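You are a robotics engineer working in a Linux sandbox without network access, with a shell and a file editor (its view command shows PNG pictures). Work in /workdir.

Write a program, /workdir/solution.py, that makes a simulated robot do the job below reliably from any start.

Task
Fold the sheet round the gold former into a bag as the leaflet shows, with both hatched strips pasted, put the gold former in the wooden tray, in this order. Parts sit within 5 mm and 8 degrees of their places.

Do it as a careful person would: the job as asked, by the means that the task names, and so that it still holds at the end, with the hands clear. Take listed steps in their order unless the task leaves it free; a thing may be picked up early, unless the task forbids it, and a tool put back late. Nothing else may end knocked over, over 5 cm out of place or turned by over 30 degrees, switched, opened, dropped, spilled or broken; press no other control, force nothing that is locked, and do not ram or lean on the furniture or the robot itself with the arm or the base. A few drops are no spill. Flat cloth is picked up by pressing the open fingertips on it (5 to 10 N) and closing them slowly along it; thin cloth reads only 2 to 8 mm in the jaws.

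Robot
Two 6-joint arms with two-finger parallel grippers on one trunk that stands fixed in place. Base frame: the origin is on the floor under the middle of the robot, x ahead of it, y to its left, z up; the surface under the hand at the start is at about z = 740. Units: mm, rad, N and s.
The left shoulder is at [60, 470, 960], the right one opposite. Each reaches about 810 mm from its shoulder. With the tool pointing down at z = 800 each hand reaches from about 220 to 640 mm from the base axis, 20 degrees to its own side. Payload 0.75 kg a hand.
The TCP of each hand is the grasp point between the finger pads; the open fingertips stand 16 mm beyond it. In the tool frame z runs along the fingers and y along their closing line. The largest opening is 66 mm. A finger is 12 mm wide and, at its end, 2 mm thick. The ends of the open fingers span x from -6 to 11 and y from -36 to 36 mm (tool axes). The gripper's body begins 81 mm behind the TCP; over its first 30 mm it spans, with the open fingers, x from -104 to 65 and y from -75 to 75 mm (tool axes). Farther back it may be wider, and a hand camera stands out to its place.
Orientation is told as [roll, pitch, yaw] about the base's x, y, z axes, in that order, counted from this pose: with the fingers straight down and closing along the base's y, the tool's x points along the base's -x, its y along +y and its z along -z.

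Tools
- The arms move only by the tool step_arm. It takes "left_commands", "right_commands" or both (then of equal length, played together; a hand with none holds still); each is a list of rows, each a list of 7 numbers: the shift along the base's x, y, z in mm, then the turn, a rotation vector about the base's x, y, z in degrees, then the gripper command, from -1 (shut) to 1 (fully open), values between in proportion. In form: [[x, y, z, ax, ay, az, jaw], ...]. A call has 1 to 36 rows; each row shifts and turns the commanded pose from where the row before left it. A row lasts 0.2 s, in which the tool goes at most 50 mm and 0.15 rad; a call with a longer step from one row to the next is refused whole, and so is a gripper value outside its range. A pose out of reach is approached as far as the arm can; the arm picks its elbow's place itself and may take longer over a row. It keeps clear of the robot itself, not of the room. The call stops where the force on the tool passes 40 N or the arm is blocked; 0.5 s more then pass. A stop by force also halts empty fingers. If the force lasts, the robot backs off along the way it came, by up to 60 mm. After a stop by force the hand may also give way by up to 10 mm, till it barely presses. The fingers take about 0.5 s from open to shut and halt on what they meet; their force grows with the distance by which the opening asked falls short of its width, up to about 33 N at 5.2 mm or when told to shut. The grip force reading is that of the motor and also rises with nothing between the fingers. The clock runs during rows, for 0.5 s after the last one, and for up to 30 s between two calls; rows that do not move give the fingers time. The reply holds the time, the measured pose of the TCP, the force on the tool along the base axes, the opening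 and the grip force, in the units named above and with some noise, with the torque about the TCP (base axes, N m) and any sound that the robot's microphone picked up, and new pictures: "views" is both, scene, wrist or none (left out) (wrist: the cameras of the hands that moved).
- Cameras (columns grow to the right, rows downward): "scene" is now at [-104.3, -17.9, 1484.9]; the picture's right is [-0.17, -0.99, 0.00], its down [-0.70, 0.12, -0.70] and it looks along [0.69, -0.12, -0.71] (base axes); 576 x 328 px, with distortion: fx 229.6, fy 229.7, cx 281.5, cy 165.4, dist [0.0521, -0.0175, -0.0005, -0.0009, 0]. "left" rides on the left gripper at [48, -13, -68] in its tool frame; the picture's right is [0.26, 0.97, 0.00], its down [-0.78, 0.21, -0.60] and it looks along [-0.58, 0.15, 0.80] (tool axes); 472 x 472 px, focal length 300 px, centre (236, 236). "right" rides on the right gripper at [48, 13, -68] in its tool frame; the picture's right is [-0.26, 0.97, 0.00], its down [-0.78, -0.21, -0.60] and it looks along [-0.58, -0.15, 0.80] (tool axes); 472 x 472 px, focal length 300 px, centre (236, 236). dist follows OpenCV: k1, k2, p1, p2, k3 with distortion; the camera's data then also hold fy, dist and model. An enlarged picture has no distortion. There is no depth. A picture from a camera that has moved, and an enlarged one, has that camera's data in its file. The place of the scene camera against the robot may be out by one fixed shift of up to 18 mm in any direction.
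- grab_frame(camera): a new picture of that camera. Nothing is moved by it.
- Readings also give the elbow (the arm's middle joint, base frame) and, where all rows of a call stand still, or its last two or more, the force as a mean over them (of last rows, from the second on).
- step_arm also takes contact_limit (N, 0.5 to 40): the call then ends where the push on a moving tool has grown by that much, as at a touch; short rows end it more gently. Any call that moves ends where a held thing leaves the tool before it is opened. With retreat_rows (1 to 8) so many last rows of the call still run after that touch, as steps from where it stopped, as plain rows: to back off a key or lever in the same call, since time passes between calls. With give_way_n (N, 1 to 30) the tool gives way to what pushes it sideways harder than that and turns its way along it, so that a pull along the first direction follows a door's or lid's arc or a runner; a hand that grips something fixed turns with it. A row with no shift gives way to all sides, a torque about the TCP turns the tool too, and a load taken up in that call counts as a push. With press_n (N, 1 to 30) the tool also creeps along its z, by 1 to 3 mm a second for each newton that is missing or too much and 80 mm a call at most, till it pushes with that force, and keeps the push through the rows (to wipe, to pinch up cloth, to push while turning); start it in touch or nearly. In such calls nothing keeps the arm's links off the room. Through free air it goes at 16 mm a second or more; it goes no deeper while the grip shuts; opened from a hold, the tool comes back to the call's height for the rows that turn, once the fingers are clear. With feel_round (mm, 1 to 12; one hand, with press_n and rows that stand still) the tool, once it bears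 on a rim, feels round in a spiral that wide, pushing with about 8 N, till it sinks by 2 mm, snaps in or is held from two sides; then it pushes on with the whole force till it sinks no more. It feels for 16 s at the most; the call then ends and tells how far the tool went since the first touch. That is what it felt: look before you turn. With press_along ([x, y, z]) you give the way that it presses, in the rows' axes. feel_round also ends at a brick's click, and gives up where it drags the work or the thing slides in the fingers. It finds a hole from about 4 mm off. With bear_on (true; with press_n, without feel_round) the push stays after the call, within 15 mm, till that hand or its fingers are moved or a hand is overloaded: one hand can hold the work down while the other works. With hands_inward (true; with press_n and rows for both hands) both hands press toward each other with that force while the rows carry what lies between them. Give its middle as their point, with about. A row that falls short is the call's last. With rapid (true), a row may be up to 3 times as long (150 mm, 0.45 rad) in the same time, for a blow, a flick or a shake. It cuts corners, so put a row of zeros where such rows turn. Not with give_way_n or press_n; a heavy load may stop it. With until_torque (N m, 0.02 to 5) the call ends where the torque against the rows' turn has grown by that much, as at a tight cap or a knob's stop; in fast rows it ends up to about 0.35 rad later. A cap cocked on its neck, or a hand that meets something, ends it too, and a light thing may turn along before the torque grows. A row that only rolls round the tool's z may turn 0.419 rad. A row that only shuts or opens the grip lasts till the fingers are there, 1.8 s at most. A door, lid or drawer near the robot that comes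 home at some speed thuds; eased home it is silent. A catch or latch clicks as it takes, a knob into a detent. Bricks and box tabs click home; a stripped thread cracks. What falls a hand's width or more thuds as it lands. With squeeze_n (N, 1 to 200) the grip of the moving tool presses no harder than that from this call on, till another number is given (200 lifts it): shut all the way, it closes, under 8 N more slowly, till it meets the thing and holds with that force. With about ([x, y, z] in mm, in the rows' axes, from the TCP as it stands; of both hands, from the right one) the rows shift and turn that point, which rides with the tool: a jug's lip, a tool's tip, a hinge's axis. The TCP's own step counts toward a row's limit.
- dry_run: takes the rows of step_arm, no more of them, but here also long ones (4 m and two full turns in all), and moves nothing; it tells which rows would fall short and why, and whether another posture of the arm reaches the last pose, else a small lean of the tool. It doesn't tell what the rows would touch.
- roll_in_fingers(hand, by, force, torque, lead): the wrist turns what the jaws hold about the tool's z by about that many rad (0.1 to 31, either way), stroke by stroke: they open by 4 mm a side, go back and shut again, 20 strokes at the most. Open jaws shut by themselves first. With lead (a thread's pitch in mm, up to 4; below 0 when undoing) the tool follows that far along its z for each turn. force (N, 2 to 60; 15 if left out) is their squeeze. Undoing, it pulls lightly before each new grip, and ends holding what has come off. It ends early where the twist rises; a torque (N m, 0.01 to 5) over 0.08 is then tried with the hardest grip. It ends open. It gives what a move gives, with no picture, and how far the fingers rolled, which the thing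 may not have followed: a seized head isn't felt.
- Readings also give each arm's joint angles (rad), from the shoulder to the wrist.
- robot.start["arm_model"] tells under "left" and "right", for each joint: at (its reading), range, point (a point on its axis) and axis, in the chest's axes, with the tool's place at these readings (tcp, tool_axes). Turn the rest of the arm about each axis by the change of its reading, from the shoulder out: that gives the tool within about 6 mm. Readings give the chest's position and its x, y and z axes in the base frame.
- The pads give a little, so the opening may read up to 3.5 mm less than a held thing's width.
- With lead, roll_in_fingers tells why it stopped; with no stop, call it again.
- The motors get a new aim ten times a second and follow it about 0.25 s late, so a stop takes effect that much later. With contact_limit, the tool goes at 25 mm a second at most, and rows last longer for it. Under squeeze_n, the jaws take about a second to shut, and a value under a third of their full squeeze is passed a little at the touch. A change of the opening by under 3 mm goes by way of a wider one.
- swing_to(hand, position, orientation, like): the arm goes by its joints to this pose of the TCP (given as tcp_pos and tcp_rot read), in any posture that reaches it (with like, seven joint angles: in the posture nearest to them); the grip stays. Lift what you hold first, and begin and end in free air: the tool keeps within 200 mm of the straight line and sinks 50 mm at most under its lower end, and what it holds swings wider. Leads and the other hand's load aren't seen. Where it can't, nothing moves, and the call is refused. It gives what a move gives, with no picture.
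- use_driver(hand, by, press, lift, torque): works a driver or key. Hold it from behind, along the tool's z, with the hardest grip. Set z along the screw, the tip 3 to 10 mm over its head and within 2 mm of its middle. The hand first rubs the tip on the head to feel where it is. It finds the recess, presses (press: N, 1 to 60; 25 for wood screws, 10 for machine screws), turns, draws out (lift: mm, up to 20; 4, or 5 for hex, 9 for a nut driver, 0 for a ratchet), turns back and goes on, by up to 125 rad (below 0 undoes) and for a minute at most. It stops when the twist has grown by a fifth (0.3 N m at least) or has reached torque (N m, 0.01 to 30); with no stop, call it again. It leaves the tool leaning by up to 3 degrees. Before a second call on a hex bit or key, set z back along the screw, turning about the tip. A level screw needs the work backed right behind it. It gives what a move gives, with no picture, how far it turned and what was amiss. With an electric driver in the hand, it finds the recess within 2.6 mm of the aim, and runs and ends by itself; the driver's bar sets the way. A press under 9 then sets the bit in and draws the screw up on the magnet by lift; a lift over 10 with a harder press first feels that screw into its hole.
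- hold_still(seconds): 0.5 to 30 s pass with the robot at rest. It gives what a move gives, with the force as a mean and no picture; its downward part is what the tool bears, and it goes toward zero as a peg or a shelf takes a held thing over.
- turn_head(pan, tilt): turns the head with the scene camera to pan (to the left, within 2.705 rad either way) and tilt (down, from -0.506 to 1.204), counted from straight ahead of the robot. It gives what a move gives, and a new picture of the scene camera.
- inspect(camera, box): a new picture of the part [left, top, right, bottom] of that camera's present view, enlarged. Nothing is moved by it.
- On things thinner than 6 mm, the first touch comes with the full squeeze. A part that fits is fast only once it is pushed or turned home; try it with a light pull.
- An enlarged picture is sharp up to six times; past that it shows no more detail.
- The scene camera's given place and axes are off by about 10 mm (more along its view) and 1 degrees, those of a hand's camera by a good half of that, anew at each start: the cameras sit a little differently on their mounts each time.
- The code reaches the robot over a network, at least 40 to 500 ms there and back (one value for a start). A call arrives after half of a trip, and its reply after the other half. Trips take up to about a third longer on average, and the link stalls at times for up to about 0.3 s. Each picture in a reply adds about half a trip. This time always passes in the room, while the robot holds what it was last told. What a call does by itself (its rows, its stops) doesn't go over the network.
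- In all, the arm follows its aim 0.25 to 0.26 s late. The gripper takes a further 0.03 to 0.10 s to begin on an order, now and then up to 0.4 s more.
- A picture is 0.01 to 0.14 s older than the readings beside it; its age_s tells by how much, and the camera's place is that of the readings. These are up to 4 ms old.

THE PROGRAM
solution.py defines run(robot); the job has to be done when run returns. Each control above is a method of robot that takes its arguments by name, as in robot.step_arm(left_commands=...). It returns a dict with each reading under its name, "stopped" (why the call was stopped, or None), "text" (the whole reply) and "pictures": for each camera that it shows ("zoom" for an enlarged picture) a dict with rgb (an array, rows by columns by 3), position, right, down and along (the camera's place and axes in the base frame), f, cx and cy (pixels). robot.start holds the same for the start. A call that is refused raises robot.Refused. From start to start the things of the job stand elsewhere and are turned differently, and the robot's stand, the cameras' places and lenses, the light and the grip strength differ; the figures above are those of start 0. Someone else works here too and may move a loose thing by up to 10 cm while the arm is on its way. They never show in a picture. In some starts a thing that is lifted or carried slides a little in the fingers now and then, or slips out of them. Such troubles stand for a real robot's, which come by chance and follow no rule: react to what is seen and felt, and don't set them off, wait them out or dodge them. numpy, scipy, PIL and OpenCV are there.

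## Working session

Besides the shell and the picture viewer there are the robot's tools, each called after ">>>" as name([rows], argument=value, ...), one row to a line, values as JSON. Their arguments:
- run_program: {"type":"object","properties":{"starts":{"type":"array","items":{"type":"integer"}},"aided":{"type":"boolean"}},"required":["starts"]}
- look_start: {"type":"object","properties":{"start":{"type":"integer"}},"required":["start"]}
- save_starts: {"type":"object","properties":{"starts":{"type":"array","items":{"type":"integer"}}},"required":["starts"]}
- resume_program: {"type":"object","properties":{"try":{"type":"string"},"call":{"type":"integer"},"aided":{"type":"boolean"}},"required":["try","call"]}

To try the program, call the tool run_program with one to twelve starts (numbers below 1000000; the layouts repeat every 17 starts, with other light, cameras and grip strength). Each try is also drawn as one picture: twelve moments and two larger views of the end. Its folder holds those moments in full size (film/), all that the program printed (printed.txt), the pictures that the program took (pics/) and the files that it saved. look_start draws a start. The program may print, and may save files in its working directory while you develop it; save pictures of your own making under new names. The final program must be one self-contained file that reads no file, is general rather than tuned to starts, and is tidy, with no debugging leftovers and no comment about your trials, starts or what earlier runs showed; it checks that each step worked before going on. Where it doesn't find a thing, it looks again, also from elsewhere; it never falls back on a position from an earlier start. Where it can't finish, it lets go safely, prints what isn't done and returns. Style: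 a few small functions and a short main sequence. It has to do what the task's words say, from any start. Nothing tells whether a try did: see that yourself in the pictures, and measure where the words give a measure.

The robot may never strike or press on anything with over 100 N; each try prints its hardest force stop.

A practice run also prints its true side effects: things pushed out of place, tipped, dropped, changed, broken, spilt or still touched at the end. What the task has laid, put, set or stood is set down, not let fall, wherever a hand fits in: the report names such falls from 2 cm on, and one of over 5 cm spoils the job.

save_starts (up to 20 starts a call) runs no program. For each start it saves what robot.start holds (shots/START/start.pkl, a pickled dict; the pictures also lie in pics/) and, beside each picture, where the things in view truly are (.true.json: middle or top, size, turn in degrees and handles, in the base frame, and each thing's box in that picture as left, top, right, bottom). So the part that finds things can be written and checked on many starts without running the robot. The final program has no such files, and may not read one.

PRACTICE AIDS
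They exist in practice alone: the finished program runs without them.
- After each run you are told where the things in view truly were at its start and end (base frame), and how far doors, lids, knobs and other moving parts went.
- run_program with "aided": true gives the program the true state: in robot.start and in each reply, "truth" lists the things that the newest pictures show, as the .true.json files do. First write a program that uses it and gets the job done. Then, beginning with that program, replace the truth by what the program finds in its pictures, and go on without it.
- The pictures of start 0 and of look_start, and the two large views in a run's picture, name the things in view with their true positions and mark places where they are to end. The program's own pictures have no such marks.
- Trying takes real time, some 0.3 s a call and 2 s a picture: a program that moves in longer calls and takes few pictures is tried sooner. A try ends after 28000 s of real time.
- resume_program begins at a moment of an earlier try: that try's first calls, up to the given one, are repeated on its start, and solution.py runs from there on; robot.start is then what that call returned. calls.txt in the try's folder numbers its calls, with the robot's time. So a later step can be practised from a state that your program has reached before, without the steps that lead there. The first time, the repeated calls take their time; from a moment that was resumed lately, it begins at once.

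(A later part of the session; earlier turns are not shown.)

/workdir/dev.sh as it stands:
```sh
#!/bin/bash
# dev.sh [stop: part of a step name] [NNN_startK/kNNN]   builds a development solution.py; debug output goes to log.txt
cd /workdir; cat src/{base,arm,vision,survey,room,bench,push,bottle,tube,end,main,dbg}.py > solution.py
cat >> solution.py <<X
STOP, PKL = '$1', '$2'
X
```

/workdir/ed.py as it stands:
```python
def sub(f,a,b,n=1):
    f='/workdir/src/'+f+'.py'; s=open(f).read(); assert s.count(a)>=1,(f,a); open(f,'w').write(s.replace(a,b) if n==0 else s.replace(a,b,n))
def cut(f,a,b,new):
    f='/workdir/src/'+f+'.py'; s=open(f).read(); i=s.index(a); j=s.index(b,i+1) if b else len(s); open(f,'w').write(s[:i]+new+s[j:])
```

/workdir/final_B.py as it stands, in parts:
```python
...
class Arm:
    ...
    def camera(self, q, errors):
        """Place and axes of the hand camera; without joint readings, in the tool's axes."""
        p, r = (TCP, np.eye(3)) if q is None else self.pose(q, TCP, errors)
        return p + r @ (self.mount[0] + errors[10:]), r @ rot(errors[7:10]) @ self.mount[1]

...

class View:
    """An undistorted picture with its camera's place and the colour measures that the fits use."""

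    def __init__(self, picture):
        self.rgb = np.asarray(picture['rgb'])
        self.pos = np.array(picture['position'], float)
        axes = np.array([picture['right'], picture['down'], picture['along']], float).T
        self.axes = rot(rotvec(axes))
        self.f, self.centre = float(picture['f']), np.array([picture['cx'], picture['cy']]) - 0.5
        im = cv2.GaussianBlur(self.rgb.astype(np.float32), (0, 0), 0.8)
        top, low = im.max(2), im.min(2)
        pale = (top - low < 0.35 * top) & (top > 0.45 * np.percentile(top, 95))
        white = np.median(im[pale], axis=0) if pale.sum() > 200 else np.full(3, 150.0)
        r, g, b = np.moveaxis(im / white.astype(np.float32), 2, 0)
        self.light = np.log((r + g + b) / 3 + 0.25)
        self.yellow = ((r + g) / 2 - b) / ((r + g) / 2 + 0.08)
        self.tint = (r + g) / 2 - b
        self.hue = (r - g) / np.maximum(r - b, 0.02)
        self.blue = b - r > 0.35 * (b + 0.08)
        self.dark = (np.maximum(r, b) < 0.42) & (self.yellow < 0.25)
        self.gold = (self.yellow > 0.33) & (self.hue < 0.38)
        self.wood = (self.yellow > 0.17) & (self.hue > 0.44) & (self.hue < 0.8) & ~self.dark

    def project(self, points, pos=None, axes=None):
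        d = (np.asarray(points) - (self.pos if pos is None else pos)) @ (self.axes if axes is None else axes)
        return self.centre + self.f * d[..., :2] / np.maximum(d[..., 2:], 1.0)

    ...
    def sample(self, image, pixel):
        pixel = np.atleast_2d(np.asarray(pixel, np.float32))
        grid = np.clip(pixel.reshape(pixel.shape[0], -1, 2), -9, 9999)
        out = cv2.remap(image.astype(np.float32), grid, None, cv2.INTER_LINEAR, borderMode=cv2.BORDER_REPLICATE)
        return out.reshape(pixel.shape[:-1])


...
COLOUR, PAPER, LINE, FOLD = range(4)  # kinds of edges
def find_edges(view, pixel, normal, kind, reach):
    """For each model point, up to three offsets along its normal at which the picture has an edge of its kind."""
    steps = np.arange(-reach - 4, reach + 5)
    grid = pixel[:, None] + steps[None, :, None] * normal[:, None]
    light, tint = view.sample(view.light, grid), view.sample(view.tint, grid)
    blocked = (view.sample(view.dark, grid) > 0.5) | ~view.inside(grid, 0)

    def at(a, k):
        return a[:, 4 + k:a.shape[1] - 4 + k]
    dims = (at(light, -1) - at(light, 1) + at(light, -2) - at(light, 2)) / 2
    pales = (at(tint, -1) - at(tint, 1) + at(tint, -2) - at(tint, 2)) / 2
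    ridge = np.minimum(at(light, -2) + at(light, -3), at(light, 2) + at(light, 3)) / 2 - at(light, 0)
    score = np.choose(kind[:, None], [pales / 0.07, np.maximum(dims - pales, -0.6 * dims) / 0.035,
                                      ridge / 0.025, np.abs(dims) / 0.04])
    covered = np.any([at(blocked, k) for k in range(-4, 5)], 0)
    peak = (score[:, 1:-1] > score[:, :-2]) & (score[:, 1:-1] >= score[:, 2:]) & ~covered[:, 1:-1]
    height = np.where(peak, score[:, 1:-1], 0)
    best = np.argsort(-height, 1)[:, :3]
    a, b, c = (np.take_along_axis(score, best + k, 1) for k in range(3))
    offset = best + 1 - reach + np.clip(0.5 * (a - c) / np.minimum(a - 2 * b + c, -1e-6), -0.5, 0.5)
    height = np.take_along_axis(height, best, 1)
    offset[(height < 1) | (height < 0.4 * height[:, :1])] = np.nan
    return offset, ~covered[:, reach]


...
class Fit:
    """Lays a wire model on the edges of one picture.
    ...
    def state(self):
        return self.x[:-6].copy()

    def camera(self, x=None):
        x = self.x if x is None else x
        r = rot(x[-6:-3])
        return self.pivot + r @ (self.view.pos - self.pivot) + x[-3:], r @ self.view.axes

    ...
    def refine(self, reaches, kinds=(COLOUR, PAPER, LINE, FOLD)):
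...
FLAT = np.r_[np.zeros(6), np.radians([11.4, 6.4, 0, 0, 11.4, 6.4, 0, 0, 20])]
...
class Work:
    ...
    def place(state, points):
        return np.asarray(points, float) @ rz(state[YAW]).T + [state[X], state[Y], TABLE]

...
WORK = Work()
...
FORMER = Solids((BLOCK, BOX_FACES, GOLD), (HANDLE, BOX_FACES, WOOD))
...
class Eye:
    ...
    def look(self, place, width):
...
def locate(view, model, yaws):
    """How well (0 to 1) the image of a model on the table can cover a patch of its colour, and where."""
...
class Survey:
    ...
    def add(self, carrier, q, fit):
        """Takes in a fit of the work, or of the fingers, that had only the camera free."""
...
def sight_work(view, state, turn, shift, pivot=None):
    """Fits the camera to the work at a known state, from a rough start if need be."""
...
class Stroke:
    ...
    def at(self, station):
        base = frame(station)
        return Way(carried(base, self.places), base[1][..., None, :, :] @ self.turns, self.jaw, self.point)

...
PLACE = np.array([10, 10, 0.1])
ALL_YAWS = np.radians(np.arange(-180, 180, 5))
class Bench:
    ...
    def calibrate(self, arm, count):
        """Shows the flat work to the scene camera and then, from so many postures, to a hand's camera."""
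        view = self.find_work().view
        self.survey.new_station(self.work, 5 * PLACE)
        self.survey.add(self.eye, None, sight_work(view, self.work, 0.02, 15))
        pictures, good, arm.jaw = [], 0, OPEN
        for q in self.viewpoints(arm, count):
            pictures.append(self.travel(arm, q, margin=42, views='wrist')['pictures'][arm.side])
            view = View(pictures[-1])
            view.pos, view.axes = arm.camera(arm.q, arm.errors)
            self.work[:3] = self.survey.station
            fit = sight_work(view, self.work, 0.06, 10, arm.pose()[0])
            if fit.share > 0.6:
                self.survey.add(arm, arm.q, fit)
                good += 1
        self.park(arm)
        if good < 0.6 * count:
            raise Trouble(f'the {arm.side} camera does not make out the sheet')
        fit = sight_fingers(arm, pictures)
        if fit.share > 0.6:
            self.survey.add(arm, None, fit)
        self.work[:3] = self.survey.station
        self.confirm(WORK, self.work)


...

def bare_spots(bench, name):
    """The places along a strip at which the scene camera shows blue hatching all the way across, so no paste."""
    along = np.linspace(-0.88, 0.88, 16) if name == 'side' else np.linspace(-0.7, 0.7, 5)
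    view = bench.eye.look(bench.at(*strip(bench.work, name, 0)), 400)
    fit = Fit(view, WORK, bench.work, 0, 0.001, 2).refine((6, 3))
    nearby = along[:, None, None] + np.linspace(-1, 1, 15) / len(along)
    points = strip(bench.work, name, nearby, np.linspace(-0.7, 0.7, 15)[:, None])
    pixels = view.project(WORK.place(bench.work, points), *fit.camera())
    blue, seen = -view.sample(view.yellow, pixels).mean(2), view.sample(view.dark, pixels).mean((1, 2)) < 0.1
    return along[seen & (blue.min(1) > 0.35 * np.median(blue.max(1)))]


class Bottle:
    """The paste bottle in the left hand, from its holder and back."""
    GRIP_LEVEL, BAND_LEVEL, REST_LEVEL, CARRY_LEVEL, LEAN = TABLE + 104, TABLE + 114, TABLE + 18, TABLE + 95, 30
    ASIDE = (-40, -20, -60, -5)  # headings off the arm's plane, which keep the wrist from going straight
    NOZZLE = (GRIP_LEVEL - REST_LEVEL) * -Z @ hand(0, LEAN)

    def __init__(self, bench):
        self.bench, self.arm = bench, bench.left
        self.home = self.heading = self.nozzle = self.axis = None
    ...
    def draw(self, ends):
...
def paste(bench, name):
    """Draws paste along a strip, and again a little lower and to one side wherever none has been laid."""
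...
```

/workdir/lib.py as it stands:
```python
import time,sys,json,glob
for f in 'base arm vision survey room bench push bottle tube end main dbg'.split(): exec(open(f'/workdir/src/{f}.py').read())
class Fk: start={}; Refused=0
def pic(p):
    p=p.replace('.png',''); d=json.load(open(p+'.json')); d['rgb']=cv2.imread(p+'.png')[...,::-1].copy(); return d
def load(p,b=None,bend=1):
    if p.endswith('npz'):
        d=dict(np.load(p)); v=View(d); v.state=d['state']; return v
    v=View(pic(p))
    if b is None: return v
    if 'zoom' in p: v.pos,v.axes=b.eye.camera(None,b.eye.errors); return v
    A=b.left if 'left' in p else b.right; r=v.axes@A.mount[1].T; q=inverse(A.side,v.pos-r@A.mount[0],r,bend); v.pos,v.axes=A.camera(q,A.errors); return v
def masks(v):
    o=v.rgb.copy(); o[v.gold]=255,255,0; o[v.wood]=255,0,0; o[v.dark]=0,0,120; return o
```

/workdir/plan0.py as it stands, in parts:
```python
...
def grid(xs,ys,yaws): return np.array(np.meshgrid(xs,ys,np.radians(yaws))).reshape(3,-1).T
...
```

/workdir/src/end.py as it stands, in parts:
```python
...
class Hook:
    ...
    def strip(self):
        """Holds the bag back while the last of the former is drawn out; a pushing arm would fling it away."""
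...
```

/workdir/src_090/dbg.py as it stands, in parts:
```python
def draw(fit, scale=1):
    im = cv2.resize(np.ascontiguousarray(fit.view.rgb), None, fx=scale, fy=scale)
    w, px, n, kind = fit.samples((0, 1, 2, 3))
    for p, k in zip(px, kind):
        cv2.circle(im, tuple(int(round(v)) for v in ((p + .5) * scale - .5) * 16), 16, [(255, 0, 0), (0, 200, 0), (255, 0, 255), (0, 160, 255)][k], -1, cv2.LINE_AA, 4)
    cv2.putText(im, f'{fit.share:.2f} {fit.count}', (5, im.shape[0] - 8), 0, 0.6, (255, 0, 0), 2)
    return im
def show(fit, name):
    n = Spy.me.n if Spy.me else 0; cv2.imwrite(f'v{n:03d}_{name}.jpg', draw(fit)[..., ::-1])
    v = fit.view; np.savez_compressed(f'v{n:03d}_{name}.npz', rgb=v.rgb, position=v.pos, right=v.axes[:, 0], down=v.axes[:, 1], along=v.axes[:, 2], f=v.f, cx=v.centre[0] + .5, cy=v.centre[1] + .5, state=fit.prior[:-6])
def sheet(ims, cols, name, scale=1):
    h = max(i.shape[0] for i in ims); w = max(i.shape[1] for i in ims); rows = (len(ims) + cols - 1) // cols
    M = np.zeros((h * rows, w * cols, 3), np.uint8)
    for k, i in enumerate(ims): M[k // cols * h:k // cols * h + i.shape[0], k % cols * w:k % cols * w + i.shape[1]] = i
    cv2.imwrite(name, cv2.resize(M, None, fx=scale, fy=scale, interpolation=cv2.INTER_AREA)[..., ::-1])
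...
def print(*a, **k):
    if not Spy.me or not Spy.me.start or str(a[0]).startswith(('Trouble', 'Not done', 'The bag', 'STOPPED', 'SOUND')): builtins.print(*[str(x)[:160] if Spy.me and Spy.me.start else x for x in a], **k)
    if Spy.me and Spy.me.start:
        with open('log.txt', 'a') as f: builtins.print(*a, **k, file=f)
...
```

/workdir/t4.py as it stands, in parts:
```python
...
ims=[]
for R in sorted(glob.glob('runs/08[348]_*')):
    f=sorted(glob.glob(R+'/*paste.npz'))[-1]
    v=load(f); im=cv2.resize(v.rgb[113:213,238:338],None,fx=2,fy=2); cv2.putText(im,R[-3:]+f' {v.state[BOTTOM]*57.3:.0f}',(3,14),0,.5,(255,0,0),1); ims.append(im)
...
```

```bash
cd /workdir && cat > t5.py <<'E'
from lib import *
import pickle
data=[]
def state_from(R,n):
    v=load(R+f'{n:03d}_zoom'); sc,g=locate(v,FORMER,ALL_YAWS); st=np.r_[g,FLAT[3:]]
    f=Fit(v,WORK,st,np.r_[PLACE,np.zeros(12)],0.01,12).refine((16,8),(COLOUR,)).refine((10,5,3,3)); print(R,f.share,f.state[:3]); return f.state,f.camera()
for s,n0,ns in ((227,88,(115,130,145)),(229,83,(108,124,140))):
    R=f'runs/090_start{s}/pics/'; st,cam=state_from(R,n0)
    for n in ns:
        v=load(R+f'{n:03d}_zoom'); v.pos,v.axes=cam; data.append((f'{s}/{n}',v,st,'side'))
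for R in sorted(glob.glob('runs/08[348]_*')):
    for f,name in zip(sorted(glob.glob(R+'/*paste.npz')),('side','bottom')):
        v=load(f); data.append((R[-3:],v,v.state,name))
pickle.dump(data,open('paste.pkl','wb'))
ims=[]
for tag,v,st,name in data[:6]+data[6:14:2]:
    fit=Fit(v,WORK,st,0,0.001,2).refine((6,3))
    P=strip(st,name,np.linspace(-1.15,1.15,690)[None,:],np.linspace(-1.7,1.7,120)[:,None])
    px=v.project(WORK.place(st,P),*fit.camera())
    im=np.stack([v.sample(v.rgb[...,k],px) for k in range(3)],-1).astype(np.uint8)
    y=v.sample(v.yellow,px); y=np.clip(128+y*1000,0,255).astype(np.uint8); y=np.dstack([y]*3)
    for a in (im,y):
        for r in (35,85): a[r,::8]=255,0,0
    cv2.putText(im,tag+f' {fit.share:.2f}',(3,14),0,.5,(255,0,0),1); ims+=[im,y]
sheet(ims,2,'m.png')
E
python t5.py
```

```text
runs/090_start227/pics/ 0.686046511627907 [382.9 177.8  -0.1]
runs/090_start229/pics/ 0.6465968586387435 [402.4 144.2   3. ]
```

View /workdir/m.png

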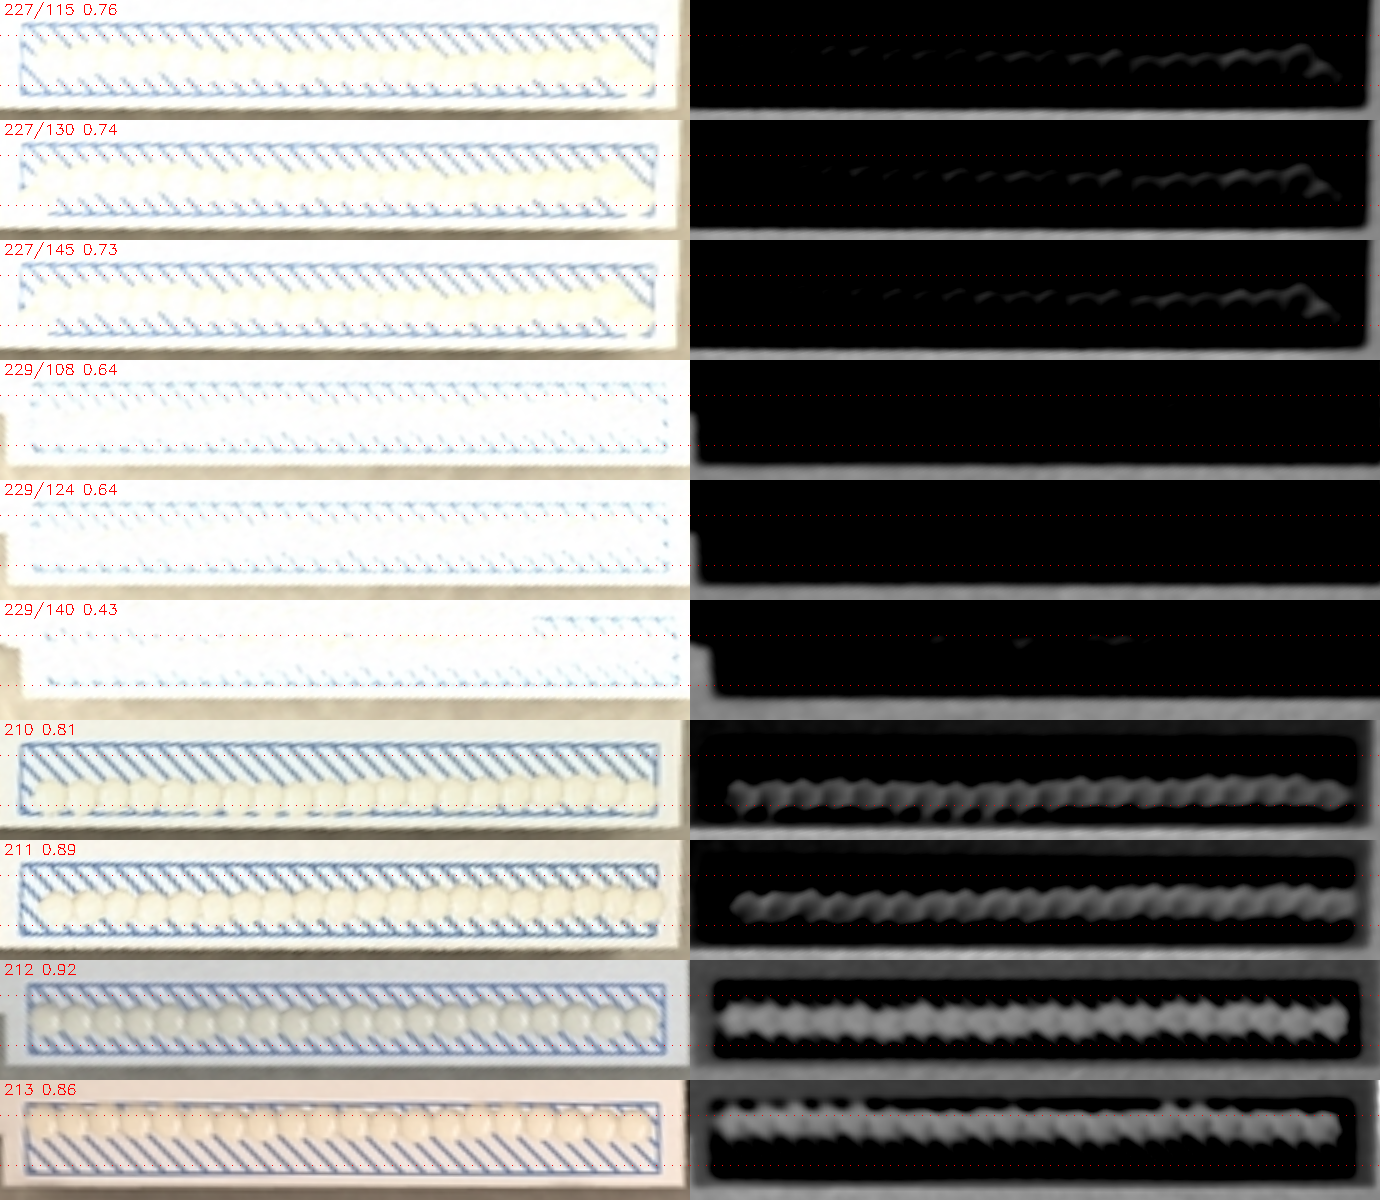

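```bash
cd /workdir && cat > t6.py <<'E'
from lib import *
import pickle
data=pickle.load(open('paste.pkl','rb'))
for k,(s,n) in ((0,(227,102)),(3,(229,96))):
    v=load(f'runs/090_start{s}/pics/{n:03d}_zoom'); v.pos,v.axes=data[k][1].pos,data[k][1].axes; data.append((f'{s}bare',v,data[k][2],'side'))
    data.append((f'{s}bare',data[k][1],data[k][2],'bottom'))
for tag,view,work,name in data[:14]+data[-12:]:
    along = np.linspace(-0.88, 0.88, 16) if name == 'side' else np.linspace(-0.7, 0.7, 5)
    fit = Fit(view, WORK, work, 0, 0.001, 2).refine((6, 3))
    nearby = along[:, None, None] + np.linspace(-1, 1, 15) / len(along)
    across=np.r_[-1.7 if name=='side' else 1.45,np.linspace(-0.7, 0.7, 15)]
    pixels = view.project(WORK.place(work, strip(work, name, nearby, across[:, None])), *fit.camera())
    y=view.sample(view.yellow, pixels).mean(2); blue=y[:,:1]-y[:,1:]
    print(tag,name,(100*blue.min(1)).round().astype(int),(100*blue.max(1)).round().astype(int))
E
python t6.py
```

```text
227/115 side [ -5  -6  -7  -6  -7  -7  -7  -8  -7  -9  -8  -9  -9 -11 -10  -9] [3 3 3 3 3 3 3 4 3 3 3 3 3 3 3 3]
227/130 side [ -5  -6  -7  -6  -6  -7  -7  -8  -7  -9  -8 -10  -9 -11 -10  -9] [3 4 3 3 3 3 4 3 3 3 3 3 3 3 3 3]
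227/145 side [ -5  -5  -6  -6  -7  -7  -8  -8  -8  -9  -8 -10  -9 -10 -10  -9] [3 4 3 3 3 3 3 3 3 3 3 3 3 3 3 2]
229/108 side [-1 -1 -1 -1 -1  0 -1 -1 -1 -1 -2 -2 -1  0 -1 -1] [1 2 2 2 2 2 2 2 2 2 2 2 2 2 2 2]
229/124 side [-1 -1 -1 -1 -1  0 -1 -1 -1 -1 -2 -1 -1  0 -1 -1] [1 2 2 2 2 2 2 2 2 2 2 2 2 2 2 2]
229/140 side [ 0  0  0 -1 -1 -2 -2 -3 -2 -2 -4 -2 -1 -1 -1  0] [4 4 4 4 4 4 4 4 5 5 5 5 5 4 4 4]
210 side [-6 -6 -6 -6 -6 -6 -5 -6 -6 -6 -6 -6 -6 -6 -6 -5] [11 12 12 11 12 12 13 12 12 12 12 12 12 12 12 12]
210 bottom [-9 -8 -9 -9 -9] [ 9  9  9  9 10]
211 side [-7 -7 -6 -7 -6 -7 -6 -7 -6 -7 -7 -7 -6 -7 -6 -6] [12 12 12 12 12 13 12 13 12 13 12 12 12 12 12 12]
211 bottom [-8 -8 -8 -8 -8] [8 8 8 9 8]
212 side [-7 -7 -7 -7 -7 -7 -7 -7 -7 -7 -7 -7 -7 -7 -7 -7] [10 10  9 10  9  9 10  9 10 10 10  9  9 10  9  9]
212 bottom [-7 -7 -7 -7 -7] [8 8 8 8 8]
213 side [-7 -7 -7 -7 -7 -8 -7 -7 -7 -7 -7 -7 -7 -7 -7 -7] [10 10 10 10 10 10 10  9 10 10 10 10 11 11 11 10]
213 bottom [-8 -8 -8 -7 -8] [7 7 8 8 7]
218 side [-6 -6 -6 -6 -6 -6 -6 -6 -7 -7 -6 -6 -6 -6 -6 -6] [10 10 10 10 10 10 11  9 10 10 10 10 10 10 10 10]
218 bottom [-7 -7 -7 -7 -7] [9 9 9 9 8]
219 side [-7 -7 -6 -7 -7 -7 -7 -8 -7 -7 -7 -7 -7 -7 -7 -7] [12 12 12 12 12 12 12 12 11 12 12 11 12 12 13 11]
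219 bottom [-8 -8 -7 -8 -8] [11 11 11 11 11]
220 side [-7 -7 -7 -7 -6 -7 -7 -7 -7 -7 -7 -6 -7 -6 -6 -6] [11 11 11 11 11 11 11 11 10 11 10 12 12 11 12 10]
220 bottom [-12 -11 -11 -11 -11] [ 9  9  8  9 10]
221 side [-7 -6 -7 -6 -7 -6 -6 -6 -7 -8 -7 -7 -7 -7 -7 -6] [11 12 12 12 12 12 12 12 12 12 13 12 11 11 12 12]
221 bottom [-8 -7 -9 -8 -8] [ 9  9  9 10  9]
227bare side [3 3 3 3 3 3 3 3 3 3 3 3 3 4 4 6] [5 5 6 5 5 5 5 6 5 7 5 5 5 6 7 8]
227bare bottom [ 0 -1 -1 -1 -1] [4 4 4 4 5]
229bare side [1 1 1 1 2 1 2 2 2 2 2 2 2 2 2 2] [2 2 2 2 3 2 3 3 3 4 3 3 3 3 3 3]
229bare bottom [-63 -65 -67 -67 -67] [1 2 2 2 2]
```

```bash
cd /workdir && python - <<'E'
from ed import *
cut('bottle','def bare_spots','class Bottle','''def bare_spots(bench, name):
    """The places at which a strip is bluer all the way across than the paper beside it: there no paste hides it."""
    along, beside = (np.linspace(-0.88, 0.88, 16), -1.7) if name == 'side' else (np.linspace(-0.7, 0.7, 5), 1.45)
    view = bench.eye.look(bench.at(*strip(bench.work, name, 0)), 400)
    fit = Fit(view, WORK, bench.work, 0, 0.001, 2).refine((6, 3))
    nearby = along[:, None, None] + np.linspace(-1, 1, 15) / len(along)
    points = strip(bench.work, name, nearby, np.r_[beside, np.linspace(-0.7, 0.7, 15)][:, None])
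    pixels = view.project(WORK.place(bench.work, points), *fit.camera())
    yellow, seen = view.sample(view.yellow, pixels).mean(2), view.sample(view.dark, pixels).mean((1, 2)) < 0.1
    blue = yellow[:, :1] - yellow[:, 1:]
    print('   blue', (100 * blue.min(1)).round(), (100 * blue.max(1)).round(), seen * 1); show(fit, 'paste')  # DBG
    return along[seen & (blue.min(1) > 0.35 * np.median(blue.max(1)) + 0.003)]


''')
sub('vision','''        self.blue = b - r''','''        self.blank = low > 250
        self.blue = b - r''')
sub('vision','''    return offset, ~covered[:, reach]''','''    outshone = (view.sample(view.blank, grid[:, reach + 2:reach + 7]) > 0.5).all(1) & (kind != COLOUR)
    return offset, ~covered[:, reach] & ~outshone''')
sub('vision','''    """For each model point, up to three offsets along its normal at which the picture has an edge of its kind."""''','''    """For each model point, up to three offsets along its normal at which the picture has an edge of its kind.

    Also tells at which of the points an edge could show at all, being neither behind a hand nor overexposed.
    """''')
E
cat > t7.py <<'E'
from lib import *
ims=[]
R='runs/090_start230/pics/'
st=FLAT.copy(); st[:3]=359,3,np.radians(196)
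for n in (10,12,13,15,17,19,21,23,24):
    v=load(R+f'{n:03d}_left'); f=sight_work(v,st,0.06,10,v.pos+v.axes[:,2]*80); print(n,round(f.share,2),f.count,f.x[-6:]*[57,57,57,1,1,1]); ims.append(draw(f))
    if n in(10,19,24): ims.append(masks(v))
sheet(ims,4,'m.png',.75)
E
python t7.py
```

```text
10 0.82 169 [ 1.4  0.3  1.1 13.6  6.5  2.7]
12 0.81 162 [ 1.1  1.7  0.1 10.6 10.6  2.2]
13 0.71 149 [ 2.3  0.2  1.3  4.6  4.5 -0.2]
15 0.7 170 [-0.1  3.  -0.6 12.1  7.7  2.1]
17 0.71 161 [ 1.2  1.  -0.1 -1.1  1.4  0.1]
19 0.75 187 [ 1.   1.6 -1.1 -2.4  2.9  0.6]
21 0.71 160 [-1.4  0.3 -0.8  2.9 -2.3  5.7]
23 0.78 185 [-0.6  0.3 -0.9 -3.1  3.5  3.8]
24 0.68 150 [-1.4 -1.1  0.6 -1.1 -1.5  5.1]
```

View /workdir/m.png

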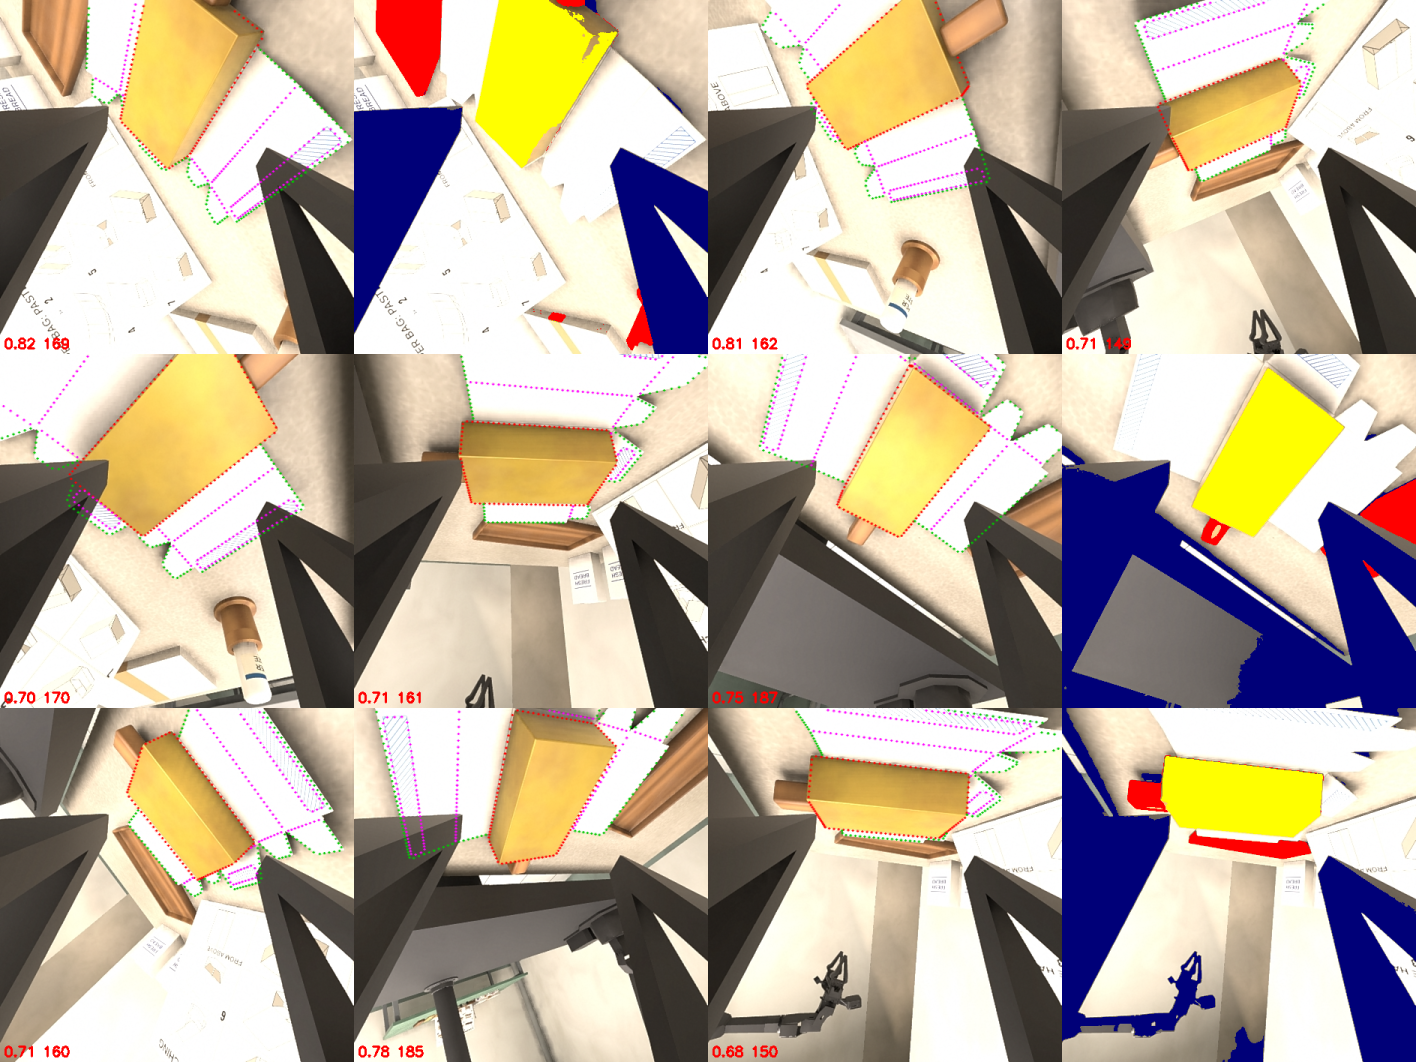

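```bash
cd /workdir && python - <<'E'
from ed import *
sub('vision','''        top, low = im.max(2), im.min(2)
        pale = (top - low < 0.35 * top) & (top > 0.45 * np.percentile(top, 95))
        white = np.median(im[pale], axis=0) if pale.sum() > 200 else np.full(3, 150.0)
        r, g, b = np.moveaxis(im / white.astype(np.float32), 2, 0)
''','''        r, g, b = np.moveaxis(im / pale_colour(im).astype(np.float32), 2, 0)
''')
sub('vision','self.blank = low > 250','self.blank = im.min(2) > 250')
sub('vision','''class View:
''','''def pale_colour(image):
    """The usual colour of table and paper in a picture. Overexposed pixels tell of its brightness only."""
    top, low = image.max(2), image.min(2)
    pale = (top - low < 0.35 * top) & (top > 0.45 * np.percentile(top, 95))
    sound = pale & (top < 250)
    if sound.sum() < 200:
        return np.full(3, max(np.percentile(top, 70), 150))
    return np.median(image[sound], axis=0) * np.median(low[pale]) / np.median(low[sound])


class View:
''')
sub('bench','''            if fit.share > 0.6:
                self.survey.add(arm, arm.q, fit)''','''            if fit.share > 0.55:
                self.survey.add(arm, arm.q, fit)''')
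E
python t7.py; ./dev.sh
```

```text
10 0.79 150 [ 1.2  0.3  1.  13.4  7.1  2.6]
12 0.81 156 [ 1.1  1.7  0.1 10.6 10.5  2.2]
13 0.75 151 [ 2.3  0.1  1.3  4.4  4.6 -0.6]
15 0.66 159 [ 0.   2.3 -1.   8.7  7.2  2.5]
17 0.72 161 [ 1.2  1.  -0.1 -1.2  1.4  0.1]
19 0.75 188 [ 1.   1.7 -1.1 -2.4  2.8  0.6]
21 0.75 158 [-1.4  0.4 -0.7  2.9 -2.3  5.8]
23 0.78 186 [-0.6  0.3 -0.9 -3.1  3.5  3.8]
24 0.7 155 [-0.9 -0.5  0.2  1.9 -2.9  6.7]
```

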